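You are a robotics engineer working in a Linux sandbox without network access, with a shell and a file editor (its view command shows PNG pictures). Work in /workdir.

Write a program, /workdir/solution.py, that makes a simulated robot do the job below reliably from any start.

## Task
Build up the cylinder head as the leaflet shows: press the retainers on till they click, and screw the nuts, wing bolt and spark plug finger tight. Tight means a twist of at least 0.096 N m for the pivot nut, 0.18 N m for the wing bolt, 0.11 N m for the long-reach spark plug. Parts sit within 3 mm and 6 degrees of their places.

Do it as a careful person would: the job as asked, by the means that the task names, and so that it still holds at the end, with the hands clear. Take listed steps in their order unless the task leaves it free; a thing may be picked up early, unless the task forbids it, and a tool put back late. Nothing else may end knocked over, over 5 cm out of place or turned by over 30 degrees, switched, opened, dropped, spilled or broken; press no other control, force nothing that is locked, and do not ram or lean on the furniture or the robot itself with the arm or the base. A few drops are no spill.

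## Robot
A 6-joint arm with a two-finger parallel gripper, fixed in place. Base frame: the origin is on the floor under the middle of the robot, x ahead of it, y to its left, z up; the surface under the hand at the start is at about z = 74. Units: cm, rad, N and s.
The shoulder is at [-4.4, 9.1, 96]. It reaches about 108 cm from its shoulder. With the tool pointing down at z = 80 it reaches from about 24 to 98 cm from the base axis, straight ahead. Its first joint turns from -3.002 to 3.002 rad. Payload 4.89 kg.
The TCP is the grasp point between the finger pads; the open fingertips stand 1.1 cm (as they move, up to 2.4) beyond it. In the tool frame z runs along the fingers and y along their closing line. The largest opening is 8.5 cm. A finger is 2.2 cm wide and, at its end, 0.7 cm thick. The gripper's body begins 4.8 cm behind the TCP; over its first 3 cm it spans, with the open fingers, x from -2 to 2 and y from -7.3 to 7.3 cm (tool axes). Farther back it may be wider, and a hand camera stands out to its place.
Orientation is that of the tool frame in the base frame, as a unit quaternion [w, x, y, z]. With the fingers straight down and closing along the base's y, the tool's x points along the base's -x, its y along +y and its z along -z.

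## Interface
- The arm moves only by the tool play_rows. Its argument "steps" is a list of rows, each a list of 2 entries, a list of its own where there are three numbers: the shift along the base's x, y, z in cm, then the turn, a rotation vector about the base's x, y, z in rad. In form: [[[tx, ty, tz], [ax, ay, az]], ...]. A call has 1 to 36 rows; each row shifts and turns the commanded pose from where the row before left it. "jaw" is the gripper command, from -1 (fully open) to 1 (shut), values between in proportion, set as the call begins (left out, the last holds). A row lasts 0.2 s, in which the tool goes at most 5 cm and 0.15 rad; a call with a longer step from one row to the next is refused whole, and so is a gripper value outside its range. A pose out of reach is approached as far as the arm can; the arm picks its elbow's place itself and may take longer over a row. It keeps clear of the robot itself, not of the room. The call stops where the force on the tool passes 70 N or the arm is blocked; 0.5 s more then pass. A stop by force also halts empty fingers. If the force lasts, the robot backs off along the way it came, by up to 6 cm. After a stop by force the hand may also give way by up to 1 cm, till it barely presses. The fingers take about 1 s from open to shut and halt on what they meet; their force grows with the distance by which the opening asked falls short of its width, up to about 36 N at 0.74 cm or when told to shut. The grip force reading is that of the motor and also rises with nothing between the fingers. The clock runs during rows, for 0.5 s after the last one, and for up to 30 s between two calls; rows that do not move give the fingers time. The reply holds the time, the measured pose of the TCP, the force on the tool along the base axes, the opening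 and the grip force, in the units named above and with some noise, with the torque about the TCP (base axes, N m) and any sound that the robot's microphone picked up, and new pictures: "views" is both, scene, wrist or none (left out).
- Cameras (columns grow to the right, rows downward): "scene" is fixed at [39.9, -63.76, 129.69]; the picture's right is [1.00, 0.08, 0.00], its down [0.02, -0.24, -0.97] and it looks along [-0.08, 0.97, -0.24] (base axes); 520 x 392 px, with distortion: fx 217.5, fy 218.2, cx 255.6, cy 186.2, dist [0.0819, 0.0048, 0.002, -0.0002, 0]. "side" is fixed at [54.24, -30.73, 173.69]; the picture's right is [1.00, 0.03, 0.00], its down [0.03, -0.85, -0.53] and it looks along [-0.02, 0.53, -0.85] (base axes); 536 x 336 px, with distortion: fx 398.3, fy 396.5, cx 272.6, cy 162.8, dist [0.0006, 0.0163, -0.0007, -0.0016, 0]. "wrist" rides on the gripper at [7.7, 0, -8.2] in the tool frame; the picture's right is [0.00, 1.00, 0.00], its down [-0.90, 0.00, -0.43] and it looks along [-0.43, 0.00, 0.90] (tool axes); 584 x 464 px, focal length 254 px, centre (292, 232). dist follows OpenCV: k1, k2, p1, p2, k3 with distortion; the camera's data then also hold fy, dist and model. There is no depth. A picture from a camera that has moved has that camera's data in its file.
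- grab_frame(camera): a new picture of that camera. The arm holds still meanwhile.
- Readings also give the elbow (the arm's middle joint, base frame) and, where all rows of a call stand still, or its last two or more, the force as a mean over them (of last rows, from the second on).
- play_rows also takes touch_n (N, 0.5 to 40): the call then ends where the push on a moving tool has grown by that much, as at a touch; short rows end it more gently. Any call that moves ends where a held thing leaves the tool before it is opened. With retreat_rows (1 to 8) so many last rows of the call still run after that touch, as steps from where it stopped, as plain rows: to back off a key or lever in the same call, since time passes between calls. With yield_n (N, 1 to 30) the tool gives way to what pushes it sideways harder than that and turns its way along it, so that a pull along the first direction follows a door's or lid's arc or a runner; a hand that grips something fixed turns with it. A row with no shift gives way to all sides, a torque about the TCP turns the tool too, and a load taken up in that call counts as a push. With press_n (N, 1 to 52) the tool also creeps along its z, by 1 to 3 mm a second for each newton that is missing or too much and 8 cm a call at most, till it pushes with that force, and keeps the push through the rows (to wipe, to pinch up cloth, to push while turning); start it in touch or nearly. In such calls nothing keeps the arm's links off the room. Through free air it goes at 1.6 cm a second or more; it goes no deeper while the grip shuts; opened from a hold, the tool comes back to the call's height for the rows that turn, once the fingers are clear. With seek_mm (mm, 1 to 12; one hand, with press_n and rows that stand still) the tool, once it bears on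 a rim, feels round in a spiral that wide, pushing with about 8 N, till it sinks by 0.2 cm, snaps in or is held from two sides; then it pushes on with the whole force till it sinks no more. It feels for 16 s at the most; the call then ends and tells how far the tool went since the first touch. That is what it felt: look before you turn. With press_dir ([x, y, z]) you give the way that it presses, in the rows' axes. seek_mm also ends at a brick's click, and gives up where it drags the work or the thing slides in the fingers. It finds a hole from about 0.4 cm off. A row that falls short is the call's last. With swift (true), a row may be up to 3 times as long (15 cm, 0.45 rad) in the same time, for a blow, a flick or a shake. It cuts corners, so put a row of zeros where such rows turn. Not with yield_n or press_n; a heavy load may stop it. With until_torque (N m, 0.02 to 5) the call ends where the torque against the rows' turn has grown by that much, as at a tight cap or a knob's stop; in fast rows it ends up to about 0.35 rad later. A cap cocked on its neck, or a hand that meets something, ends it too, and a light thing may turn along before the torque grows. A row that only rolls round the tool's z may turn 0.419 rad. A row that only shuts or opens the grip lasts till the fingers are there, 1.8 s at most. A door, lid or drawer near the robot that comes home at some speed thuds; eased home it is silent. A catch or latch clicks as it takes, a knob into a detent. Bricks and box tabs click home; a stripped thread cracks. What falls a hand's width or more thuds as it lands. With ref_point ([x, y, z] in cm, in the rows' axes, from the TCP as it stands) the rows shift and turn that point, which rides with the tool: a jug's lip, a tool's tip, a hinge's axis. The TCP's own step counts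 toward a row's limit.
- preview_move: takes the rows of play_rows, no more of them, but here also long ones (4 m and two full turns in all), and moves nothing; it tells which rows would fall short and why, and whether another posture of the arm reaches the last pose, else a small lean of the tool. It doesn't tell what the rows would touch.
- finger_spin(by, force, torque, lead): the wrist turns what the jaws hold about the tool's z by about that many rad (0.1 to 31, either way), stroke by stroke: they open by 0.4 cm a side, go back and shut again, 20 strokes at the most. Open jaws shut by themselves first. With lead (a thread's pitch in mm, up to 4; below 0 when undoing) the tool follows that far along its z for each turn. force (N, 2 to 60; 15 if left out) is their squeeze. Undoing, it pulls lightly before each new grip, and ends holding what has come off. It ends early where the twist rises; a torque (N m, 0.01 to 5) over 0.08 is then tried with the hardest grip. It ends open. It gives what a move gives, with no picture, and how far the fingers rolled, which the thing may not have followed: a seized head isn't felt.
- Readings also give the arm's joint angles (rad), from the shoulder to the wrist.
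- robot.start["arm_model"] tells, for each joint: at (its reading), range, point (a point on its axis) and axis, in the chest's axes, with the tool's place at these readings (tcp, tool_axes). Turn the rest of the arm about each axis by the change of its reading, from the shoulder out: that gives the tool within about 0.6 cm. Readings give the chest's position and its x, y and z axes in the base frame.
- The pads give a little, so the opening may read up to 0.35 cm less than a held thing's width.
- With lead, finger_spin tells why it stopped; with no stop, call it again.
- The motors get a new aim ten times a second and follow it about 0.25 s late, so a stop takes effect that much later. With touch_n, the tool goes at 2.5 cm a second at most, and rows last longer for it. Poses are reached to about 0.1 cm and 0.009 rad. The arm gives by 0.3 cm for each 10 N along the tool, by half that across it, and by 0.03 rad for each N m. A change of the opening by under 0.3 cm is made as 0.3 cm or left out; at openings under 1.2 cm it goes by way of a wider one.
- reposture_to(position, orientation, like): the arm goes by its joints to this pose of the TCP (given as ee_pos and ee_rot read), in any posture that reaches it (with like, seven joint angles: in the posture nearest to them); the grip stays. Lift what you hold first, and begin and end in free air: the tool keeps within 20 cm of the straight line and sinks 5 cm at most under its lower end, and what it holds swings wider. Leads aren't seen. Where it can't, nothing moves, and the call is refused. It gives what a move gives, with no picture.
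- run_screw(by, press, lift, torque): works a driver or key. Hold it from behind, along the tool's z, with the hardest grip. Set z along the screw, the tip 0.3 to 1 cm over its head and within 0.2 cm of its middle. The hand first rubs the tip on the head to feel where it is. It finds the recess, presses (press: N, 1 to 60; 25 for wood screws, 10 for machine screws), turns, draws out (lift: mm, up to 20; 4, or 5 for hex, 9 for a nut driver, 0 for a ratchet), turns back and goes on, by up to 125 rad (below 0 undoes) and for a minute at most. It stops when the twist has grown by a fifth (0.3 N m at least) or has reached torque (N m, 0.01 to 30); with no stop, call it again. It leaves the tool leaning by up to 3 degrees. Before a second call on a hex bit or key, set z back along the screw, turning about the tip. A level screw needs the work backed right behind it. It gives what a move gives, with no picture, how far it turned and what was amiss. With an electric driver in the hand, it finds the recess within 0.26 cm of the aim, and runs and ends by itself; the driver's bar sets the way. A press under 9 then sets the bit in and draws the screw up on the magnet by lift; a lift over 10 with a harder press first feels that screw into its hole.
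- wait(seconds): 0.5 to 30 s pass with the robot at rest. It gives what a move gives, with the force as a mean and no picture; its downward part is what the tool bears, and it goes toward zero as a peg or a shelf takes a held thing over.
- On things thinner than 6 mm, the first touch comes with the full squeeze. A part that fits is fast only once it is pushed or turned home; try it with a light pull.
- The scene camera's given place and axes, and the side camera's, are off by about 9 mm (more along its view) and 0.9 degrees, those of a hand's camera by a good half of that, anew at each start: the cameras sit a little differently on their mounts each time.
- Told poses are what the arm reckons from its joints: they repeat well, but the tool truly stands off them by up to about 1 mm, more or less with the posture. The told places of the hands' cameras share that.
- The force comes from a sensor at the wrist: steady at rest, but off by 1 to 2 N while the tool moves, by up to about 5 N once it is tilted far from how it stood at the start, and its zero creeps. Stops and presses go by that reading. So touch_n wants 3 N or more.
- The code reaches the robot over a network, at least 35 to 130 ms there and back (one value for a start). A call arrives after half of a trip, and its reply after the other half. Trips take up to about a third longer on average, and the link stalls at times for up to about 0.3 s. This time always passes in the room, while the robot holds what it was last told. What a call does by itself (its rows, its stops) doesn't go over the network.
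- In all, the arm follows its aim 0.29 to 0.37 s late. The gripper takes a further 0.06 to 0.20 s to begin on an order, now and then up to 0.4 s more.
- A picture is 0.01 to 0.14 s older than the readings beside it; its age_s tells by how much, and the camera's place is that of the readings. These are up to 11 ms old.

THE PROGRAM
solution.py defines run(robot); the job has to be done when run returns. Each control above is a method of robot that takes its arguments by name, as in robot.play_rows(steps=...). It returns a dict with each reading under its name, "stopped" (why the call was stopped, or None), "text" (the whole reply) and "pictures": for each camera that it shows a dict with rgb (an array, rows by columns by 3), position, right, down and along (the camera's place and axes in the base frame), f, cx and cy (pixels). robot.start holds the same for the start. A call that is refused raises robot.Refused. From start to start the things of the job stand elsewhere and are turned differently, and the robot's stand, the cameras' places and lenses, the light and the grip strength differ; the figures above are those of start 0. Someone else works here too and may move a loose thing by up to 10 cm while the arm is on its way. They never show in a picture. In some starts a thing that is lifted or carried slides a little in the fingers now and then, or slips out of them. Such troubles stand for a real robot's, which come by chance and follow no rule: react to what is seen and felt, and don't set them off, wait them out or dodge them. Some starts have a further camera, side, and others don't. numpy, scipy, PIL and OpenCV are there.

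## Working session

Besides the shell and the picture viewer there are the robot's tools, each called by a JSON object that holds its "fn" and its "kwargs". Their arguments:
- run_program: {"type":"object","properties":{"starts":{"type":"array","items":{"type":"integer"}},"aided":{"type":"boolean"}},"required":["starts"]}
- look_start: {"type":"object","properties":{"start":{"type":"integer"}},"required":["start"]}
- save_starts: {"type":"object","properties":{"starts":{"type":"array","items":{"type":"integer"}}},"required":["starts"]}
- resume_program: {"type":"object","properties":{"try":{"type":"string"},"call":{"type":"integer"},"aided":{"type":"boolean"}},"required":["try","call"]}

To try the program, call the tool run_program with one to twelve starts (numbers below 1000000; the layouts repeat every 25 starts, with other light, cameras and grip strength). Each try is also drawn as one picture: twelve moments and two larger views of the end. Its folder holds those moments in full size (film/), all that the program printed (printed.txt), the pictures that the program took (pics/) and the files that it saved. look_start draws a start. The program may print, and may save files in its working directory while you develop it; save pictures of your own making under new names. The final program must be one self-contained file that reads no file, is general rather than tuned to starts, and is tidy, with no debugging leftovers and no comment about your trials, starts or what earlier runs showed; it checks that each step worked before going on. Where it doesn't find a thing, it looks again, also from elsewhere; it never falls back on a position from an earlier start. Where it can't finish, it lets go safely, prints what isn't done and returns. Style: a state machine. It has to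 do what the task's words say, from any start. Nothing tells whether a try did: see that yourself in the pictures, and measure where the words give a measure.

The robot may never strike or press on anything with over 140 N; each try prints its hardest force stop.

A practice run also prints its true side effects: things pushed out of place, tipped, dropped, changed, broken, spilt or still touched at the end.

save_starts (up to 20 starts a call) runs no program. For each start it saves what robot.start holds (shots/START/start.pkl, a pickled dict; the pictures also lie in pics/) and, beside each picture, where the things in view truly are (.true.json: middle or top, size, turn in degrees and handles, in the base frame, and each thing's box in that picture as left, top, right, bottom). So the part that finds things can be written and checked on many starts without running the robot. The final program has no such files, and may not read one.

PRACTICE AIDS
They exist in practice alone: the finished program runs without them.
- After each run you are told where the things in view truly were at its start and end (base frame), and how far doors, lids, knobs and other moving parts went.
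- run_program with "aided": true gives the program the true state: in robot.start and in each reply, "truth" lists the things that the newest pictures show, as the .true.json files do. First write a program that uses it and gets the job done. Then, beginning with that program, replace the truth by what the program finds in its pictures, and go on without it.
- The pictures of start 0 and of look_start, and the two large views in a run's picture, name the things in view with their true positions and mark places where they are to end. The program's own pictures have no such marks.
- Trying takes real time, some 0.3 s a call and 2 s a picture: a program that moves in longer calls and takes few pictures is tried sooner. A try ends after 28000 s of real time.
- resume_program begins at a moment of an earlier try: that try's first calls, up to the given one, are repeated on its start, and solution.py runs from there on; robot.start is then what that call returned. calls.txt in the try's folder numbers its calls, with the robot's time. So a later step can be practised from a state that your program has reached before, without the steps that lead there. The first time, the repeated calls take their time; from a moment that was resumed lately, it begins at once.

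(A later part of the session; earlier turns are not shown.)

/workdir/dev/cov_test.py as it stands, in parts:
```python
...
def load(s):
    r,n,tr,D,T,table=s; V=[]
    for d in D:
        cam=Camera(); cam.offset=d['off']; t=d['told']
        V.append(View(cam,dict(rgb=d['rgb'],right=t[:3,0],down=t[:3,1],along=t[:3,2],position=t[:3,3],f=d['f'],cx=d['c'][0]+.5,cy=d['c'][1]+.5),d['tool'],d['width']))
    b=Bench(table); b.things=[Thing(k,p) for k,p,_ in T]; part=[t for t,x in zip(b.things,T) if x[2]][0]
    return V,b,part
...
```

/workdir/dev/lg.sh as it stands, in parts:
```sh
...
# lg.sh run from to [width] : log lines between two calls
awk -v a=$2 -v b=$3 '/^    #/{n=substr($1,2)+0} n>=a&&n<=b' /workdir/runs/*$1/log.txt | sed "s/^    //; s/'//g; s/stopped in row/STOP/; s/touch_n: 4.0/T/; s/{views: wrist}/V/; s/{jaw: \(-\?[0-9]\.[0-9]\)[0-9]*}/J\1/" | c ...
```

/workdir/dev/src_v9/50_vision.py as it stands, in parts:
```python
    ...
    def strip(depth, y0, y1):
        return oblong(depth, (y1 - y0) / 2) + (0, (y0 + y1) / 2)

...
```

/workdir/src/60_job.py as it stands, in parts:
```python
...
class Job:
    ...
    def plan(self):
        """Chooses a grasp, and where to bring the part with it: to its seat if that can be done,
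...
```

View /tmp/a.png

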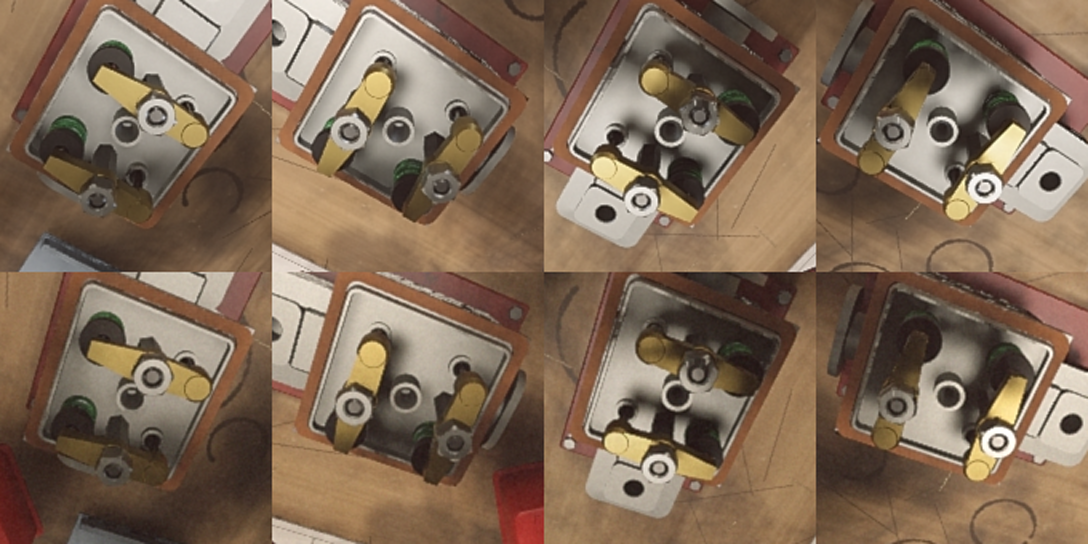

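{"fn": "run_program", "kwargs": {"starts": [2018,2019,2020,2021,2022,2023,2024,2028,2034], "aided": false}}

```text
start 2018: the program ran to its end; ended at 1888 s after 767 calls; force stops 0; side effects: none; picture: runs/059_start2018/film.png
truly, at the start (base frame, cm): green valve spring middle [45.0, 40.2, 75.2], turned 149.0 degrees; push rod middle [75.0, 36.8, 79.2], turned -45.0 degrees; rocker arm middle [67.4, 54.0, 74.7], turned 9.0 degrees; green valve spring middle [41.7, 24.2, 75.2], turned 7.0 degrees; push rod middle [78.1, 33.6, 79.2], turned -45.0 degrees; rocker arm middle [76.9, 23.1, 74.7], turned 158.0 degrees; cork cover gasket middle [34.2, 57.0, 75.5], turned -46.0 degrees; red rocker cover middle [44.8, 68.0, 78.0], turned 132.0 degrees; spring retainer middle [94.2, 24.8, 74.5], turned 9.0 degrees; pivot nut middle [63.2, 29.7, 74.6], turned 49.0 degrees; spring retainer middle [43.7, 17.9, 74.5], turned -29.0 degrees; pivot nut middle [62.4, 21.6, 74.6], turned -125.0 degrees; wing bolt middle [80.8, 37.7, 74.7], turned -163.0 degrees; long-reach spark plug middle [73.1, 4.0, 75.0], turned 28.0 degrees
truly, at the end (base frame, cm): green valve spring middle [57.3, 46.7, 85.2], turned 137.0 degrees; push rod middle [53.9, 43.2, 82.7], turned -31.0 degrees; rocker arm middle [55.6, 44.8, 88.3], turned -45.0 degrees; green valve spring middle [53.8, 50.4, 85.2], turned 37.0 degrees; push rod middle [50.2, 46.7, 82.7], turned -31.0 degrees; rocker arm middle [51.8, 48.5, 88.3], turned -45.0 degrees; cork cover gasket middle [53.8, 46.6, 84.1], turned -45.0 degrees; red rocker cover middle [53.7, 46.6, 88.3], turned 135.0 degrees; spring retainer middle [53.7, 50.3, 86.7], turned -156.0 degrees; pivot nut middle [55.6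, 44.8, 89.6], turned 139.0 degrees; spring retainer middle [57.4, 46.7, 86.7], turned -12.0 degrees; pivot nut middle [51.9, 48.5, 89.6], turned -36.0 degrees; wing bolt middle [53.7, 46.7, 89.6], turned 129.0 degrees; long-reach spark plug middle [60.1, 40.3, 84.6], turned 166.0 degrees; cylinder head leaflet middle [72.8, 69.0, 87.3], turned -44.0 degrees
The spring retainer clicked home.
The spring retainer clicked home.
The pivot nut is tight at 0.44 N m.
The pivot nut is tight at 0.39 N m.
The wing bolt is tight at 0.39 N m.
The spark plug is tight at 0.43 N m.
The cylinder head is built up.

start 2019: the program ran to its end; ended at 1888 s after 750 calls; force stops 0; side effects: none; picture: runs/059_start2019/film.png
truly, at the start (base frame, cm): green valve spring middle [68.6, -0.1, 75.2], turned -51.0 degrees; push rod middle [82.0, 29.7, 79.2], turned -45.0 degrees; rocker arm middle [48.1, 33.0, 74.7], turned -29.0 degrees; green valve spring middle [95.7, 23.9, 75.2], turned -167.0 degrees; push rod middle [85.2, 26.5, 79.2], turned -45.0 degrees; rocker arm middle [76.4, 21.5, 74.7], turned -154.0 degrees; cork cover gasket middle [40.7, 50.4, 75.5], turned -42.0 degrees; red rocker cover middle [53.7, 60.3, 78.0], turned -115.0 degrees; spring retainer middle [82.8, 9.8, 74.5], turned 120.0 degrees; pivot nut middle [91.4, 29.2, 74.6], turned -15.0 degrees; spring retainer middle [81.0, 17.0, 74.5], turned -59.0 degrees; pivot nut middle [68.9, 52.1, 74.6], turned 24.0 degrees; wing bolt middle [58.5, 10.8, 74.7], turned 42.0 degrees; long-reach spark plug middle [88.8, 14.0, 75.0], turned -130.0 degrees
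truly, at the end (base frame, cm): green valve spring middle [60.8, 43.3, 85.2], turned 9.0 degrees; push rod middle [60.9, 36.0, 82.7], turned -15.0 degrees; rocker arm middle [62.7, 37.7, 88.3], turned -45.0 degrees; green valve spring middle [64.4, 39.6, 85.2], turned 30.0 degrees; push rod middle [57.3, 39.7, 82.7], turned -15.0 degrees; rocker arm middle [59.0, 41.5, 88.3], turned -45.0 degrees; cork cover gasket middle [60.7, 39.6, 84.1], turned -45.0 degrees; red rocker cover middle [60.9, 39.6, 88.3], turned 135.0 degrees; spring retainer middle [60.8, 43.3, 86.7], turned 149.0 degrees; pivot nut middle [59.0, 41.4, 89.6], turned 73.0 degrees; spring retainer middle [64.5, 39.6, 86.7], turned -43.0 degrees; pivot nut middle [62.7, 37.8, 89.6], turned 130.0 degrees; wing bolt middle [60.8, 39.6, 89.6], turned 56.0 degrees; long-reach spark plug middle [67.2, 33.2, 84.6], turned 180.0 degrees; cylinder head leaflet middle [83.6, 58.5, 87.3], turned -45.0 degrees
The spring retainer clicked home.
The spring retainer clicked home.
The pivot nut is tight at 0.31 N m.
The pivot nut is tight at 0.38 N m.
The wing bolt is tight at 0.36 N m.
The spark plug is tight at 0.35 N m.
The cylinder head is built up.

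start 2020: the program ran to its end; ended at 1970 s after 778 calls; force stops 0; side effects: none; picture: runs/059_start2020/film.png
truly, at the start (base frame, cm): green valve spring middle [55.5, -32.5, 75.2], turned -176.0 degrees; push rod middle [69.0, -17.0, 79.2], turned -90.0 degrees; rocker arm middle [75.5, -3.1, 74.7], turned 46.0 degrees; green valve spring middle [76.9, -14.3, 75.2], turned 91.0 degrees; push rod middle [69.0, -21.5, 79.2], turned -90.0 degrees; rocker arm middle [52.0, -11.8, 74.7], turned -142.0 degrees; cork cover gasket middle [53.9, 26.1, 75.5], turned -90.0 degrees; red rocker cover middle [73.0, 19.1, 78.0], turned 177.0 degrees; spring retainer middle [40.4, -15.1, 74.5], turned -142.0 degrees; pivot nut middle [71.7, -10.1, 74.6], turned 120.0 degrees; spring retainer middle [48.7, 3.5, 74.5], turned 180.0 degrees; pivot nut middle [64.7, -19.5, 74.6], turned -132.0 degrees; wing bolt middle [42.3, -22.1, 74.7], turned 89.0 degrees; long-reach spark plug middle [55.7, -25.2, 75.0], turned 174.0 degrees
truly, at the end (base frame, cm): green valve spring middle [63.7, 7.6, 85.2], turned -116.0 degrees; push rod middle [58.6, 2.5, 82.7], turned -75.0 degrees; rocker arm middle [61.0, 2.5, 88.3], turned -90.0 degrees; green valve spring middle [63.6, 2.5, 85.2], turned 91.0 degrees; push rod middle [58.6, 7.6, 82.7], turned -74.0 degrees; rocker arm middle [61.0, 7.6, 88.3], turned -88.0 degrees; cork cover gasket middle [61.0, 5.0, 84.1], turned -90.0 degrees; red rocker cover middle [61.0, 5.0, 88.3], turned 90.0 degrees; spring retainer middle [63.6, 7.6, 86.7], turned -110.0 degrees; pivot nut middle [61.0, 2.4, 89.6], turned 135.0 degrees; spring retainer middle [63.6, 2.4, 86.7], turned 165.0 degrees; pivot nut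 middle [61.0, 7.6, 89.6], turned -150.0 degrees; wing bolt middle [61.0, 5.0, 89.6], turned -16.0 degrees; long-reach spark plug middle [61.0, -4.0, 84.6], turned 118.0 degrees; cylinder head leaflet middle [90.9, 3.0, 87.3], turned -90.0 degrees
The spring retainer clicked home.
The spring retainer clicked home.
The pivot nut is tight at 0.33 N m.
The pivot nut is tight at 0.28 N m.
The wing bolt is tight at 0.34 N m.
The spark plug is tight at 0.60 N m.
The cylinder head is built up.

start 2021: the program ran to its end; ended at 2382 s after 909 calls; force stops 0; side effects: none; picture: runs/059_start2021/film.png
truly, at the start (base frame, cm): green valve spring middle [71.0, 23.2, 75.2], turned -28.0 degrees; push rod middle [71.4, 33.2, 79.2], turned -45.0 degrees; rocker arm middle [61.8, 30.0, 74.7], turned -122.0 degrees; green valve spring middle [62.8, 10.7, 75.2], turned 59.0 degrees; push rod middle [74.6, 30.1, 79.2], turned -45.0 degrees; rocker arm middle [75.2, 13.7, 74.7], turned 72.0 degrees; cork cover gasket middle [31.4, 52.8, 75.5], turned -44.0 degrees; red rocker cover middle [47.0, 70.9, 78.0], turned -169.0 degrees; spring retainer middle [68.1, 36.1, 74.5], turned -105.0 degrees; pivot nut middle [94.0, 28.7, 74.6], turned -90.0 degrees; spring retainer middle [69.0, 4.7, 74.5], turned -174.0 degrees; pivot nut middle [56.7, 24.2, 74.6], turned -105.0 degrees; wing bolt middle [47.7, 18.0, 74.7], turned -74.0 degrees; long-reach spark plug middle [54.3, 27.3, 75.0], turned 89.0 degrees; cylinder head leaflet middle [73.1, 51.4, 87.3], turned -46.0 degrees
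truly, at the end (base frame, cm): green valve spring middle [53.9, 43.1, 85.2], turned 23.0 degrees; push rod middle [50.3, 39.6, 82.7], turned -30.0 degrees; rocker arm middle [52.0, 41.2, 88.3], turned -45.0 degrees; green valve spring middle [50.2, 46.8, 85.2], turned 103.0 degrees; push rod middle [46.6, 43.3, 82.7], turned -15.0 degrees; rocker arm middle [48.4, 44.9, 88.3], turned -46.0 degrees; cork cover gasket middle [50.2, 43.1, 84.1], turned -45.0 degrees; red rocker cover middle [50.2, 43.1, 88.3], turned 134.0 degrees; spring retainer middle [53.9, 43.1, 86.7], turned 92.0 degrees; pivot nut middle [48.4, 45.0, 89.6], turned -158.0 degrees; spring retainer middle [50.2, 46.8, 86.7], turned 82.0 degrees; pivot nut middle [52.0, 41.3, 89.6], turned -180.0 degrees; wing bolt middle [50.2, 43.1, 89.6], turned 131.0 degrees; long-reach spark plug middle [56.6, 36.8, 84.6], turned 106.0 degrees; cylinder head leaflet middle [73.1, 51.4, 87.3], turned -46.0 degrees
The spring retainer clicked home.
Setback: the spring retainer is not as it seemed.
Setback: the spring retainer is not where it was.
The spring retainer clicked home.
The pivot nut is tight at 0.28 N m.
The pivot nut is tight at 0.38 N m.
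Setback: the part slipped out of the fingers.
Setback: the wing bolt is not where it was.
The wing bolt is tight at 0.39 N m.
The spark plug is tight at 0.31 N m.
The cylinder head is built up.

start 2022: the program ran to its end; ended at 2812 s after 1128 calls; force stops 0; side effects: none; picture: runs/059_start2022/film.png
truly, at the start (base frame, cm): green valve spring middle [73.8, 41.9, 75.2], turned 8.0 degrees; push rod middle [67.9, 36.8, 79.2], turned -45.0 degrees; rocker arm middle [36.3, 32.2, 74.7], turned -75.0 degrees; green valve spring middle [58.7, 30.6, 75.2], turned -138.0 degrees; push rod middle [71.1, 33.6, 79.2], turned -45.0 degrees; rocker arm middle [43.8, 18.7, 74.7], turned -92.0 degrees; cork cover gasket middle [26.4, 56.6, 75.5], turned -38.0 degrees; red rocker cover middle [41.0, 67.4, 78.0], turned 61.0 degrees; spring retainer middle [60.8, 13.6, 74.5], turned 66.0 degrees; pivot nut middle [59.5, 36.3, 74.6], turned -53.0 degrees; spring retainer middle [67.2, 20.4, 74.5], turned -122.0 degrees; pivot nut middle [63.5, 45.0, 74.6], turned 125.0 degrees; wing bolt middle [48.8, 30.8, 74.7], turned -151.0 degrees; long-reach spark plug middle [53.2, 11.3, 75.0], turned -122.0 degrees; cylinder head leaflet middle [69.2, 66.4, 87.3], turned -45.0 degrees
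truly, at the end (base frame, cm): green valve spring middle [46.6, 50.4, 85.2], turned 53.0 degrees; push rod middle [46.9, 43.1, 82.7], turned -30.0 degrees; rocker arm middle [48.6, 44.8, 88.3], turned -45.0 degrees; green valve spring middle [50.4, 46.6, 85.2], turned -139.0 degrees; push rod middle [43.1, 46.8, 82.7], turned -30.0 degrees; rocker arm middle [44.9, 48.5, 88.3], turned -45.0 degrees; cork cover gasket middle [46.6, 46.6, 84.1], turned -45.0 degrees; red rocker cover middle [46.6, 46.7, 88.3], turned -45.0 degrees; spring retainer middle [46.7, 50.3, 86.7], turned -133.0 degrees; pivot nut middle [48.5, 44.8, 89.6], turned -180.0 degrees; spring retainer middle [50.3, 46.7, 86.7], turned 60.0 degrees; pivot nut middle [44.8, 48.5, 89.6], turned 135.0 degrees; wing bolt middle [46.7, 46.7, 89.6], turned 130.0 degrees; long-reach spark plug middle [53.0, 40.3, 84.6], turned 166.0 degrees; cylinder head leaflet middle [69.2, 66.4, 87.3], turned -45.0 degrees
Setback: the part slipped out of the fingers.
Setback: the spring retainer is not where it was.
The spring retainer clicked home.
Setback: the spring retainer is not as it seemed.
Setback: the spring retainer is not where it was.
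Setback: the part slipped out of the fingers.
Setback: the spring retainer is not where it was.
Setback: the part slipped out of the fingers.
Setback: the spring retainer is not fast.
The spring retainer clicked home.
The pivot nut is tight at 0.29 N m.
The pivot nut is tight at 0.35 N m.
Setback: the part slipped out of the fingers.
Setback: the cover gasket is not where it was.
The wing bolt is tight at 0.36 N m.
The spark plug is tight at 0.33 N m.
The cylinder head is built up.

start 2023: the program ran to its end; ended at 1813 s after 735 calls; force stops 0; side effects: none; picture: runs/059_start2023/film.png
truly, at the start (base frame, cm): green valve spring middle [54.4, -58.4, 75.2], turned 120.0 degrees; push rod middle [69.0, -37.0, 79.2], turned -90.0 degrees; rocker arm middle [79.4, -54.2, 74.7], turned -78.0 degrees; green valve spring middle [59.0, -34.9, 75.2], turned 164.0 degrees; push rod middle [69.0, -41.5, 79.2], turned -90.0 degrees; rocker arm middle [53.8, -49.9, 74.7], turned -101.0 degrees; cork cover gasket middle [53.8, 5.7, 75.5], turned -84.0 degrees; red rocker cover middle [71.6, 11.4, 78.0], turned 24.0 degrees; spring retainer middle [53.4, -39.9, 74.5], turned -64.0 degrees; pivot nut middle [66.2, -31.0, 74.6], turned -132.0 degrees; spring retainer middle [41.2, -51.5, 74.5], turned 126.0 degrees; pivot nut middle [77.3, -27.5, 74.6], turned -65.0 degrees; wing bolt middle [44.8, -35.0, 74.7], turned -16.0 degrees; long-reach spark plug middle [73.1, -43.0, 75.0], turned -25.0 degrees
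truly, at the end (base frame, cm): green valve spring middle [63.6, -12.4, 85.2], turned 180.0 degrees; push rod middle [58.6, -17.6, 82.7], turned -61.0 degrees; rocker arm middle [61.0, -12.4, 88.3], turned -90.0 degrees; green valve spring middle [63.6, -17.6, 85.2], turned 180.0 degrees; push rod middle [58.6, -12.4, 82.7], turned -60.0 degrees; rocker arm middle [61.0, -17.6, 88.3], turned -91.0 degrees; cork cover gasket middle [61.1, -15.0, 84.1], turned -90.0 degrees; red rocker cover middle [61.0, -15.0, 88.3], turned -89.0 degrees; spring retainer middle [63.6, -17.6, 86.7], turned -49.0 degrees; pivot nut middle [61.0, -17.6, 89.6], turned -44.0 degrees; spring retainer middle [63.6, -12.4, 86.7], turned 149.0 degrees; pivot nut middle [61.0, -12.4, 89.6], turned 21.0 degrees; wing bolt middle [61.0, -15.0, 89.6], turned 10.0 degrees; long-reach spark plug middle [61.0, -24.0, 84.6], turned 119.0 degrees; cylinder head leaflet middle [90.9, -17.0, 87.3], turned -90.0 degrees
The spring retainer clicked home.
The spring retainer clicked home.
The pivot nut is tight at 0.42 N m.
The pivot nut is tight at 0.30 N m.
The wing bolt is tight at 0.36 N m.
The spark plug is tight at 0.30 N m.
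The cylinder head is built up.

start 2024: the program ran to its end; ended at 2467 s after 973 calls; force stops 0; side effects: none; picture: runs/059_start2024/film.png
truly, at the start (base frame, cm): green valve spring middle [72.4, 21.8, 75.2], turned 36.0 degrees; push rod middle [71.4, 40.3, 79.2], turned -45.0 degrees; rocker arm middle [67.3, 53.3, 74.7], turned 40.0 degrees; green valve spring middle [41.7, 40.6, 75.2], turned 124.0 degrees; push rod middle [74.6, 37.1, 79.2], turned -45.0 degrees; rocker arm middle [69.7, 11.2, 74.7], turned 143.0 degrees; cork cover gasket middle [30.0, 60.7, 75.5], turned -45.0 degrees; red rocker cover middle [42.8, 71.6, 78.0], turned 166.0 degrees; spring retainer middle [82.3, 41.5, 74.5], turned 141.0 degrees; pivot nut middle [88.1, 17.7, 74.6], turned -60.0 degrees; spring retainer middle [47.0, 11.9, 74.5], turned -176.0 degrees; pivot nut middle [44.0, 34.7, 74.6], turned -89.0 degrees; wing bolt middle [91.9, 44.4, 74.7], turned 38.0 degrees; long-reach spark plug middle [58.2, 34.2, 75.0], turned -85.0 degrees
truly, at the end (base frame, cm): green valve spring middle [50.2, 53.9, 85.2], turned 81.0 degrees; push rod middle [50.3, 46.7, 82.7], turned -30.0 degrees; rocker arm middle [51.9, 48.3, 88.3], turned -45.0 degrees; green valve spring middle [53.9, 50.3, 85.2], turned 108.0 degrees; push rod middle [46.7, 50.3, 82.7], turned -30.0 degrees; rocker arm middle [48.3, 52.0, 88.3], turned -44.0 degrees; cork cover gasket middle [50.2, 50.2, 84.1], turned -45.0 degrees; red rocker cover middle [50.2, 50.2, 88.3], turned 135.0 degrees; spring retainer middle [53.9, 50.2, 86.7], turned 110.0 degrees; pivot nut middle [48.4, 52.0, 89.6], turned 26.0 degrees; spring retainer middle [50.2, 53.9, 86.7],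 turned 0.0 degrees; pivot nut middle [52.0, 48.4, 89.6], turned -38.0 degrees; wing bolt middle [50.2, 50.2, 89.6], turned 136.0 degrees; long-reach spark plug middle [56.6, 43.8, 84.6], turned 165.0 degrees; cylinder head leaflet middle [72.7, 69.9, 87.3], turned -45.0 degrees
The spring retainer clicked home.
Setback: the fingers did not close on the spring retainer.
Setback: the spring retainer is not where it was.
The spring retainer clicked home.
Setback: the part slipped out of the fingers.
Setback: the rocker arm is not where it was.
Setback: the part slipped out of the fingers.
Setback: the rocker arm is not where it was.
The pivot nut is tight at 0.26 N m.
The pivot nut is tight at 0.39 N m.
The wing bolt is tight at 0.36 N m.
The spark plug is tight at 0.45 N m.
The cylinder head is built up.

start 2028: the program ran to its end; ended at 1877 s after 747 calls; force stops 0; side effects: none; picture: runs/059_start2028/film.png
truly, at the start (base frame, cm): green valve spring middle [39.8, -5.4, 75.2], turned 104.0 degrees; push rod middle [69.0, -32.0, 79.2], turned -90.0 degrees; rocker arm middle [41.6, -38.1, 74.7], turned -180.0 degrees; green valve spring middle [51.5, -22.4, 75.2], turned 40.0 degrees; push rod middle [69.0, -36.5, 79.2], turned -90.0 degrees; rocker arm middle [74.9, -47.4, 74.7], turned -139.0 degrees; cork cover gasket middle [54.3, 11.0, 75.5], turned -90.0 degrees; red rocker cover middle [72.6, 14.1, 78.0], turned 128.0 degrees; spring retainer middle [54.0, -55.0, 74.5], turned -94.0 degrees; pivot nut middle [48.1, -9.2, 74.6], turned -81.0 degrees; spring retainer middle [42.7, -16.4, 74.5], turned 36.0 degrees; pivot nut middle [58.5, -39.2, 74.6], turned -91.0 degrees; wing bolt middle [44.2, -49.3, 74.7], turned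 -150.0 degrees; long-reach spark plug middle [67.9, -14.7, 75.8], turned -175.0 degrees
truly, at the end (base frame, cm): green valve spring middle [63.6, -7.3, 85.2], turned 134.0 degrees; push rod middle [58.6, -12.5, 82.7], turned -60.0 degrees; rocker arm middle [61.0, -12.6, 88.3], turned -91.0 degrees; green valve spring middle [63.6, -12.5, 85.2], turned 40.0 degrees; push rod middle [58.6, -7.3, 82.7], turned -61.0 degrees; rocker arm middle [61.0, -7.3, 88.3], turned -90.0 degrees; cork cover gasket middle [60.9, -10.0, 84.1], turned 90.0 degrees; red rocker cover middle [61.0, -10.0, 88.3], turned 90.0 degrees; spring retainer middle [63.6, -7.4, 86.7], turned -64.0 degrees; pivot nut middle [61.0, -12.6, 89.6], turned -39.0 degrees; spring retainer middle [63.6, -12.6, 86.7], turned 36.0 degrees; pivot nut middle [61.0, -7.4, 89.6], turned -34.0 degrees; wing bolt middle [61.0, -10.0, 89.6], turned -175.0 degrees; long-reach spark plug middle [61.0, -19.0, 84.6], turned 119.0 degrees; cylinder head leaflet middle [88.0, -19.2, 87.3], turned -88.0 degrees
The spring retainer clicked home.
The spring retainer clicked home.
The pivot nut is tight at 0.25 N m.
The pivot nut is tight at 0.36 N m.
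The wing bolt is tight at 0.38 N m.
The spark plug is tight at 0.34 N m.
The cylinder head is built up.

start 2034: the program ran to its end; ended at 2927 s after 1152 calls; force stops 0; side effects: none; picture: runs/059_start2034/film.png
truly, at the start (base frame, cm): green valve spring middle [72.2, 8.2, 75.2], turned -72.0 degrees; push rod middle [69.0, -22.0, 79.2], turned -90.0 degrees; rocker arm middle [46.2, 3.1, 74.7], turned -170.0 degrees; green valve spring middle [64.6, 11.9, 75.2], turned -109.0 degrees; push rod middle [69.0, -26.5, 79.2], turned -90.0 degrees; rocker arm middle [73.8, -10.9, 74.7], turned 82.0 degrees; cork cover gasket middle [54.0, 21.0, 75.5], turned -90.0 degrees; red rocker cover middle [71.3, 24.5, 78.0], turned 70.0 degrees; spring retainer middle [66.2, -47.9, 74.5], turned 147.0 degrees; pivot nut middle [56.5, -36.9, 74.6], turned -108.0 degrees; spring retainer middle [74.7, -17.0, 74.5], turned 22.0 degrees; pivot nut middle [49.2, -25.2, 74.6], turned 28.0 degrees; wing bolt middle [58.2, -27.7, 74.7], turned -3.0 degrees; long-reach spark plug middle [62.3, -30.5, 75.3], turned 87.0 degrees
truly, at the end (base frame, cm): green valve spring middle [63.6, 2.7, 85.2], turned -58.0 degrees; push rod middle [58.6, -2.5, 82.7], turned -74.0 degrees; rocker arm middle [61.0, -2.6, 88.3], turned -90.0 degrees; green valve spring middle [63.6, -2.5, 85.2], turned 117.0 degrees; push rod middle [58.6, 2.7, 82.7], turned -75.0 degrees; rocker arm middle [61.0, 2.7, 88.3], turned -89.0 degrees; cork cover gasket middle [61.0, 0.0, 84.1], turned -90.0 degrees; red rocker cover middle [61.0, 0.0, 88.3], turned -90.0 degrees; spring retainer middle [63.6, 2.6, 86.7], turned 164.0 degrees; pivot nut middle [61.0, 2.6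, 89.6], turned -24.0 degrees; spring retainer middle [63.6, -2.6, 86.7], turned 21.0 degrees; pivot nut middle [61.0, -2.6, 89.6], turned 92.0 degrees; wing bolt middle [61.0, 0.0, 89.6], turned -24.0 degrees; long-reach spark plug middle [61.0, -9.0, 84.6], turned 119.0 degrees; cylinder head leaflet middle [90.9, -2.0, 87.3], turned -90.0 degrees
Setback: the fingers did not close on the valve spring.
Setback: the valve spring is not where it was.
The spring retainer clicked home.
The spring retainer clicked home.
The pivot nut is tight at 0.32 N m.
The pivot nut is tight at 0.37 N m.
Setback: the part slipped out of the fingers.
Setback: the rocker cover is not where it was.
Setback: the wing bolt did not go into its place.
Setback: the wing bolt is not on its thread.
Setback: the wing bolt is not where it was.
The wing bolt is tight at 0.39 N m.
The spark plug is tight at 0.32 N m.
The cylinder head is built up.
```

```bash
cd /workdir; cat > dev/pl.py <<'EOF'
# pl.py RUN x y from to : camera places of the wrist pictures relative to the head
import sys,glob,json,numpy as np
r,x,y,a,b=sys.argv[1:6]; o=[]
for f in sorted(glob.glob('runs/%s/pics/*_wrist.json'%r),key=lambda f:int(f.split('/')[-1].split('_')[0])):
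    n=int(f.split('/')[-1].split('_')[0])
    if int(a)<=n<=int(b):
        j=json.load(open(f)); j=j.get('camera',j); R=np.array([j['right'],j['down'],j['along']])
        tcp=j['position']+np.array([0,3.4,10.7])@R
        o.append('%d(%.0f,%.0f,%.0f)'%(n,*(tcp-[float(x),float(y),74])))
print(' '.join(o))
EOF
python dev/pl.py 059_start2034 61 0 600 1100; python dev/pl.py 058_start2014 43.1 50.2 660 1050
```

```text
605(0,3,26) 607(0,3,26) 609(0,3,26) 611(0,3,26) 613(0,24,14) 615(-12,21,9) 623(-5,0,20) 630(0,0,26) 632(0,0,26) 635(0,0,26) 637(0,0,26) 639(18,27,22) 641(10,25,14) 651(-18,19,21) 653(-18,-19,21) 655(-17,-40,21) 657(3,-40,21) 659(3,-15,21) 661(3,15,21) 663(20,15,21) 665(20,-15,21) 667(20,-40,21) 669(10,-42,21) 671(10,-20,21) 674(10,-0,21) 677(10,11,21) 679(-15,11,21) 681(-15,-15,21) 683(-15,-36,21) 685(-15,-40,21) 687(0,0,26) 689(0,0,26) 691(0,0,26) 693(0,0,26) 695(10,24,22) 697(10,24,22) 699(10,25,22) 701(9,25,22) 704(10,25,14) 712(0,0,27) 719(0,0,26) 721(0,0,26) 723(0,0,26) 725(0,0,26) 727(4,-31,13) 729(-3,-27,7) 738(-11,-22,6) 745(-10,-21,13) 747(-9,-22,13) 749(-10,-23,13) 751(-11,-22,13) 754(-8,-22,8) 762(7,-30,11) 770(4,-30,21) 772(8,-32,16) 780(0,0,31) 836(0,0,31) 891(0,0,26) 893(0,0,26) 895(0,0,26) 897(0,0,26) 900(-18,19,21) 902(-18,-19,21) 904(-17,-40,21) 906(3,-40,21) 908(3,-15,21) 910(3,15,21) 912(20,15,21) 914(20,-15,21) 916(20,-40,21) 918(10,-42,21) 920(10,-20,21) 923(10,11,21) 925(-15,11,21) 927(-15,-15,21) 929(-15,-36,21) 932(-15,-40,21) 934(0,0,26) 936(0,0,26) 938(0,0,26) 940(0,0,26) 942(-4,1,31) 944(-3,1,31) 946(-3,3,31) 948(-4,2,31) 950(-0,0,26) 958(14,20,6) 966(10,18,13) 968(10,19,12) 970(11,18,13) 972(10,18,12) 975(14,21,8) 984(0,2,30)
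660(-2,2,26) 663(-18,10,16) 665(-17,10,16) 667(-18,11,16) 669(-19,10,16) 671(-21,6,9) 679(-15,-15,7) 686(-12,-11,14) 688(-11,-11,14) 690(-11,-11,14) 692(-11,-12,14) 695(-15,-15,7) 703(-4,-4,20) 710(-0,0,26) 712(-0,0,26) 714(-0,-0,26) 716(-0,0,26) 718(-13,34,22) 720(-13,33,14) 728(-0,-0,27) 736(0,-0,26) 738(0,-0,26) 740(-0,-0,26) 742(-0,-0,26) 744(6,23,15) 746(5,16,7) 754(-9,23,6) 761(-6,19,13) 763(-5,20,13) 765(-6,21,13) 768(-6,20,12) 770(-9,23,8) 772(-7,21,8) 780(26,-17,11) 836(26,-17,11) 863(24,-19,21) 865(-23,-2,22) 867(-2,-23,22) 869(16,-41,22) 871(30,-26,22) 873(12,-9,22) 875(-9,13,22) 878(3,24,22) 880(24,3,22) 882(42,-14,22) 884(37,-23,22) 886(21,-7,22) 888(7,7,22) 890(-0,14,22) 892(-18,-3,22) 894(0,-22,22) 896(15,-36,22) 899(18,-39,22) 902(-0,0,26) 904(-0,-0,26) 906(-0,-0,26) 908(-0,-0,26) 910(26,-18,16) 912(27,-17,16) 914(27,-18,16) 916(26,-19,16) 919(28,-18,11) 927(19,-25,6) 934(18,-27,13) 936(19,-26,12) 938(19,-27,13) 940(18,-28,12) 943(22,-23,8) 951(-1,1,30)
```

```bash
cd /workdir && cat > dev/mont.py <<'EOF'
# mont.py cols scale RUN:n ...
import sys,cv2,numpy as np
c,s=int(sys.argv[1]),float(sys.argv[2]); ims=[]
for a in sys.argv[3:]:
    r,n=a.split(':'); im=cv2.imread('runs/%s/pics/%03d_wrist.png'%(r,int(n)))[130:430,142:442].copy()
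    im=cv2.resize(im,None,fx=s,fy=s,interpolation=cv2.INTER_CUBIC); cv2.putText(im,r[-4:]+' #'+n,(4,14),0,.5,(0,255,255),1); ims.append(im)
ims+=[0*ims[0]]*(-len(ims)%c)
cv2.imwrite('/tmp/a.png',np.vstack([np.hstack(ims[k:k+c]) for k in range(0,len(ims),c)]))
EOF
A=059_start2034; B=058_start2014; python dev/mont.py 4 1.1 $A:772 $A:780 $A:836 $A:891 $B:772 $B:780 $B:836 $B:910; sed -n '772,790p;830,890p' runs/$A/calls.txt | awk '{printf "%s:%s ",$1,$2}'
```

```text
772:2025.7 773:2028.9 774:2029.9 775:2031.4 776:2032.6 777:2035.5 778:2037.1 779:2038.1 780:2039.5 781:2041.9 782:2043.5 783:2044.5 784:2045.6 785:2048.0 786:2049.6 787:2050.6 788:2052.0 789:2054.3 790:2055.9 830:2139.3 831:2144.3 832:2145.3 833:2150.1 834:2151.1 835:2160.3 836:2161.3 837:2162.3 838:2165.9 839:2166.9 840:2169.6 841:2170.6 842:2173.3 843:2174.3 844:2177.2 845:2178.1 846:2182.2 847:2183.2 848:2185.6 849:2186.6 850:2189.6 851:2190.6 852:2193.4 853:2194.4 854:2199.4 855:2200.4 856:2203.1 857:2204.0 858:2212.1 859:2213.3 860:2214.3 861:2217.1 862:2218.1 863:2220.9 864:2221.9 865:2224.6 866:2225.5 867:2233.6 868:2234.6 869:2238.2 870:2239.2 871:2244.2 872:2245.2 873:2250.1 874:2251.1 875:2256.1 876:2257.1 877:2269.1 878:2270.1 879:2275.2 880:2276.1 881:2281.2 882:2282.2 883:2287.0 884:2288.0 885:2311.6 886:2312.6 887:2319.1 888:2322.1 889:2324.3 890:2326.6 
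```

View /tmp/a.png

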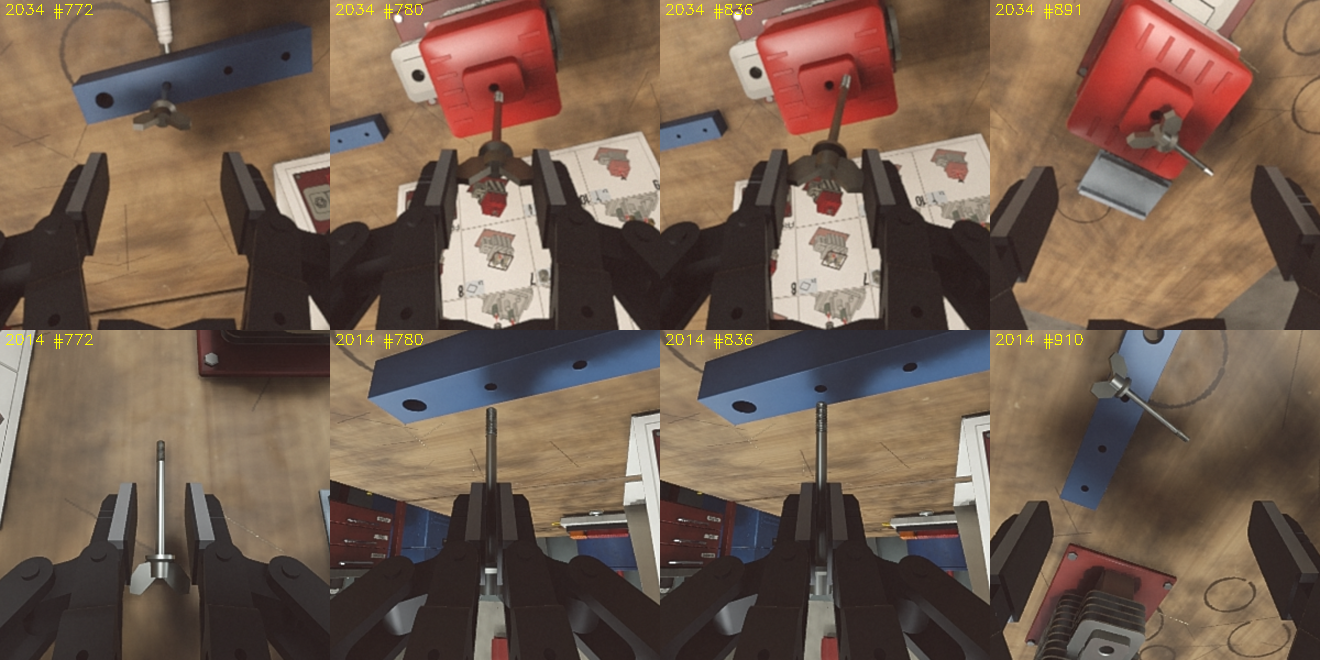

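```bash
cd /workdir && python - <<'EOF'
import glob,re,collections
C=collections.defaultdict(list); bad=[]
for f in sorted(glob.glob('runs/0[345]*/log.txt')):
    if int(f[5:8])<36: continue
    hand=None; plan=None
    for l in open(f):
        if l.startswith('PLAN'): plan=l.split()
        if l.startswith('HAND'): hand=l
        if l.startswith('INS ') :
            p=l.split(); n=int(p[4]); C[(p[1],p[2],plan[5],'t'+plan[7] if p[1] in('bolt','plug','rod') and p[2]!='table' else '')].append(n)
            if n>16 and p[1] in('bolt','plug','rod'): bad.append((f[5:-8],p[1],p[2],plan[5],plan[7],n,p[5],hand.strip()[10:]))
for k,v in sorted(C.items()):
    if k[1]!='table' and len(v)>2: print(k,len(v),'first try',sum(n<=4 for n in v),'>16:',sum(n>16 for n in v))
for b in bad: print(*b)
EOF
```

```text
('bolt', 'rack', '2', 't38') 5 first try 3 >16: 2
('bolt', 'rack', '2', 't45') 10 first try 8 >16: 0
('bolt', 'seat', '0', 't0') 14 first try 0 >16: 2
('bolt', 'seat', '1', 't38') 9 first try 0 >16: 0
('bolt', 'seat', '1', 't45') 25 first try 0 >16: 0
('cover', 'seat', '0', '') 25 first try 25 >16: 0
('cover', 'seat', '1', '') 25 first try 25 >16: 0
('gasket', 'seat', '0', '') 58 first try 58 >16: 0
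('gasket', 'seat', '1', '') 9 first try 9 >16: 0
('nut', 'seat', '0', '') 48 first try 48 >16: 0
('nut', 'seat', '1', '') 69 first try 69 >16: 0
('nut', 'seat', '2', '') 19 first try 19 >16: 0
('plug', 'seat', '1', 't38') 3 first try 3 >16: 0
('plug', 'seat', '1', 't45') 43 first try 41 >16: 0
('retainer', 'seat', '0', '') 137 first try 137 >16: 0
('rocker', 'seat', '0', '') 147 first try 147 >16: 0
('rod', 'seat', '0', 't0') 139 first try 0 >16: 0
('rod', 'seat', '1', 't45') 8 first try 0 >16: 0
('spring', 'seat', '0', '') 138 first try 126 >16: 0
046_start1001 bolt seat 0 0 53 d(0.51,-0.28,7.87) change(0.04,0.01,0.02) rot(-0.06,0.00,-0.02) prior-err (-0.05,0.27,-0.06) tilt 0/4 err (-0.01,0.27,-0.03) tilt 0/4
046_start1001 bolt seat 0 0 53 d(0.45,-0.22,7.75) change(0.02,0.02,0.02) rot(-0.05,-0.03,-0.02) prior-err (-0.21,0.37,0.01) tilt 0/5 err (-0.19,0.39,0.03) tilt 0/5
046_start1001 bolt rack 0 0 20 d(-0.11,-0.09,-0.57) change(0.01,-0.01,0.02) rot(0.01,-0.04,0.00) prior-err (-0.61,0.38,0.16) tilt 1/11 err (-0.60,0.37,0.18) tilt 1/11
048_start1018 bolt rack 2 38 53 d(0.50,0.19,3.69) change(-0.34,-0.02,0.29) rot(0.02,-2.58,-0.02) prior-err (0.15,-0.02,0.08) tilt 0/0 err (-0.03,-0.04,0.21) tilt 2/0
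048_start1018 bolt rack 2 38 24 d(-0.35,-0.15,-0.41) change(-0.02,0.01,-0.02) rot(-0.05,0.01,0.05) prior-err (-0.07,-0.10,0.29) tilt 0/11 err (-0.08,-0.10,0.27) tilt 0/11
```

```bash
cd /workdir && awk '/^PLAN bolt -> rack/{on=1} on' runs/048_start1018/log.txt | head -75 | sed "s/{'touch_n': //; s/stopped in row/S/; s/: the force.*//; s/ tq.* r[-0-9.]*//; s/ t[0-9]* / /" | cut -c1-130; grep -c "PLAN bolt -> rack" runs/0[45]*/log.txt | grep -v ":0" | tr '\n' ' '
```

```text
PLAN bolt -> rack hold 2 tilt 38 open 2.2 cost 0.5 cpu 0.1
    #812 n25 {'jaw': 0.48235294117647054} p(80.45,39.19,81.72) w2.20 f(-1.40,1.40,3.90)  
    #813 n1 {'views': 'wrist'} p(80.45,39.18,81.71) w2.20 f(-1.69,1.28,3.91)  
CONF bolt True like 0.60 moved(0.01,0.02,-0.00) err (0.11,-0.13,-0.00) tilt 85/85
PLAN bolt -> rack hold 2 tilt 38 open 2.2 cost 0.5 cpu 0.1
    #814 n5 {'jaw': 0.48235294117647054} p(80.45,39.19,81.71) w2.20 f(-1.60,1.50,3.50)  
    #815 n11 4.0} p(80.44,39.13,77.64) w2.20 f(-2.00,2.00,3.50)  
    #816 n7 4.0} p(80.35,39.13,76.77) w2.20 f(-1.60,1.30,3.20)  
    #817 n1 {'jaw': 1.0} p(80.34,39.12,76.77) w0.56 f(-1.81,1.22,3.21)  
    #818 n1  p(80.34,39.13,76.77) w0.56 f(-1.78,1.19,3.30)  
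    #819 n8 15} p(80.36,39.14,80.74) w0.56 f(-1.60,1.30,2.80)  
== put #819 bolt cpu 141 rss 612
    #820 n32  p(79.84,29.26,85.25) w0.56 f(-3.90,1.90,-0.80)  
    #821 n1 {'views': 'wrist'} p(79.84,29.26,85.26) w0.56 f(-3.97,1.62,-1.03)  
HAND bolt change(-0.34,-0.02,0.29) rot(0.02,-2.58,-0.02) prior-err (0.15,-0.02,0.08) tilt 0/0 err (-0.03,-0.04,0.21) tilt 2/0
    #822 n3 4.0} p(79.70,29.24,84.43) w0.56 f(-3.80,1.40,-1.40)  
    #823 n3 4.0} p(79.74,29.25,84.07) w0.56 f(-3.40,1.30,-1.20)  
    #824 n33 9.0} p(79.71,29.25,83.62) w0.56 f(-3.10,1.80,-0.40) S 9
    #825 n4  p(79.69,29.25,84.45) w0.56 f(-4.00,1.40,-1.90)  
    #826 n1 4.0} p(79.57,29.20,84.36) w0.56 f(-3.50,1.40,-1.60)  
    #827 n3 4.0} p(79.52,29.22,83.93) w0.56 f(-3.80,1.60,-0.90)  
    #828 n32 9.0} p(79.50,29.23,83.58) w0.56 f(-3.40,1.60,-0.50) S 9
    #829 n4  p(79.51,29.22,84.45) w0.56 f(-3.30,1.30,-1.80)  
    #830 n1 4.0} p(79.84,29.16,84.37) w0.56 f(-4.10,1.70,-2.00)  
    #831 n3 4.0} p(79.89,29.29,83.88) w0.56 f(-3.40,1.40,-1.10)  
    #832 n32 9.0} p(79.87,29.40,83.61) w0.56 f(-3.50,1.50,-0.30) S 8
    #833 n4  p(79.82,29.37,84.44) w0.56 f(-3.90,1.10,-2.10)  
    #834 n1 4.0} p(79.77,29.40,84.34) w0.56 f(-3.80,1.00,-1.60)  
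    #835 n3 4.0} p(79.56,29.38,83.93) w0.56 f(-3.50,1.20,-1.10)  
    #836 n32 9.0} p(79.57,29.35,83.62) w0.56 f(-3.60,1.20,-0.30) S 9
    #837 n4  p(79.59,29.36,84.42) w0.56 f(-3.60,1.00,-1.50)  
    #838 n1 4.0} p(79.69,29.08,84.41) w0.56 f(-3.90,1.40,-1.30)  
    #839 n3 4.0} p(79.70,29.10,83.93) w0.56 f(-3.20,1.40,-1.60)  
    #840 n32 9.0} p(79.76,29.10,83.61) w0.56 f(-3.60,1.80,-0.60) S 9
    #841 n4  p(79.75,29.11,84.43) w0.56 f(-3.40,0.80,-1.90)  
    #842 n1 4.0} p(79.37,29.13,84.31) w0.56 f(-3.00,1.20,-1.60)  
    #843 n2 4.0} p(79.40,29.15,83.95) w0.56 f(-3.30,1.30,-1.20)  
    #844 n32 9.0} p(79.42,29.14,83.59) w0.56 f(-2.90,1.40,-0.50) S 9
    #845 n4  p(79.41,29.15,84.42) w0.56 f(-3.40,1.10,-1.20)  
    #846 n2 4.0} p(79.93,29.33,84.32) w0.56 f(-3.40,0.70,-1.40)  
    #847 n3 4.0} p(80.10,29.36,83.92) w0.56 f(-3.50,1.10,-0.60)  
    #848 n32 9.0} p(80.07,29.35,83.59) w0.56 f(-3.10,1.50,-0.10) S 9
    #849 n4  p(80.08,29.36,84.45) w0.56 f(-3.20,1.70,-1.80)  
    #850 n2 4.0} p(79.51,29.27,84.32) w0.56 f(-3.10,1.00,-1.20)  
    #851 n3 4.0} p(79.41,29.31,83.92) w0.56 f(-3.50,1.30,-1.10)  
    #852 n32 9.0} p(79.46,29.36,83.56) w0.56 f(-3.50,1.50,-0.20) S 9
    #853 n4  p(79.43,29.35,84.40) w0.56 f(-2.80,0.60,-1.60)  
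    #854 n2 4.0} p(79.97,29.15,84.34) w0.56 f(-3.90,1.00,-1.30)  
    #855 n3 4.0} p(79.89,29.20,83.94) w0.56 f(-3.50,1.50,-0.80)  
    #856 n32 9.0} p(79.91,29.19,83.56) w0.56 f(-3.40,1.70,0.20) S 9
    #857 n4  p(79.89,29.20,84.44) w0.56 f(-3.60,1.30,-1.70)  
    #858 n1 4.0} p(79.90,29.41,84.29) w0.56 f(-3.20,1.00,-0.90)  
    #859 n3 4.0} p(79.81,29.41,83.85) w0.56 f(-3.30,1.40,-1.10)  
    #860 n32 9.0} p(79.80,29.41,83.56) w0.56 f(-3.50,1.30,-0.30) S 9
    #861 n4  p(79.84,29.41,84.41) w0.56 f(-3.30,1.30,-1.30)  
    #862 n2 4.0} p(79.54,29.07,84.29) w0.56 f(-3.10,1.70,-1.00)  
    #863 n3 4.0} p(79.51,28.97,83.89) w0.56 f(-3.20,1.60,-1.60)  
    #864 n32 9.0} p(79.57,29.02,83.57) w0.56 f(-3.10,1.20,-0.10) S 9
    #865 n4  p(79.57,29.01,84.41) w0.56 f(-3.00,1.30,-1.70)  
    #866 n1 4.0} p(79.20,29.11,84.33) w0.56 f(-3.40,1.40,-1.10)  
    #867 n3 4.0} p(79.19,29.11,83.83) w0.56 f(-3.20,1.40,-1.30)  
    #868 n31 9.0} p(79.21,29.05,83.53) w0.56 f(-2.80,1.40,0.30) S 9
    #869 n4  p(79.23,29.06,84.40) w0.56 f(-3.40,1.30,-1.40)  
    #870 n3 4.0} p(80.13,29.34,84.26) w0.56 f(-3.90,1.30,-1.10)  
    #871 n3 4.0} p(80.20,29.44,83.85) w0.56 f(-3.40,1.30,-0.80)  
    #872 n32 9.0} p(80.19,29.44,83.52) w0.56 f(-3.50,1.20,0.00) S 9
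    #873 n4  p(80.19,29.43,84.41) w0.56 f(-3.10,0.60,-1.70)  
INS bolt rack calls 53 d(0.50,0.19,3.69)
NOTE put(bolt): the wing bolt did not go into its place
== recover #873 bolt cpu 142 rss 612
    #874 n4  p(80.21,29.43,86.39) w0.56 f(-3.30,1.60,-1.80)  
== put #874 bolt cpu 142 rss 612
    #875 n6  p(79.70,29.25,85.32) w0.56 f(-3.30,1.30,-0.60)  
    #876 n1 {'views': 'wrist'} p(79.70,29.25,85.31) w0.56 f(-3.38,1.33,-0.69)  
HAND bolt change(-0.02,0.01,-0.02) rot(-0.05,0.01,0.05) prior-err (-0.07,-0.10,0.29) tilt 0/11 err (-0.08,-0.10,0.27) tilt 0/11
runs/040_start602/log.txt:1 runs/040_start614/log.txt:2 runs/040_start622/log.txt:2 runs/040_start624/log.txt:4 runs/041_start704/log.txt:1 runs/046_start1001/log.txt:2 runs/046_start1008/log.txt:2 runs/046_start1011/log.txt:1 runs/046_start1015/log.txt:1 runs/048_start1018/log.txt:4 runs/048_start1021/log.txt:2 runs/048_start1022/log.txt:2 runs/048_start1024/log.txt:2 runs/048_start1030/log.txt:2 runs/048_start1034/log.txt:2 runs/050_start1059/log.txt:2 runs/050_start1080/log.txt:1 runs/055_start1177/log.txt:1 runs/055_start1198/log.txt:2 
```

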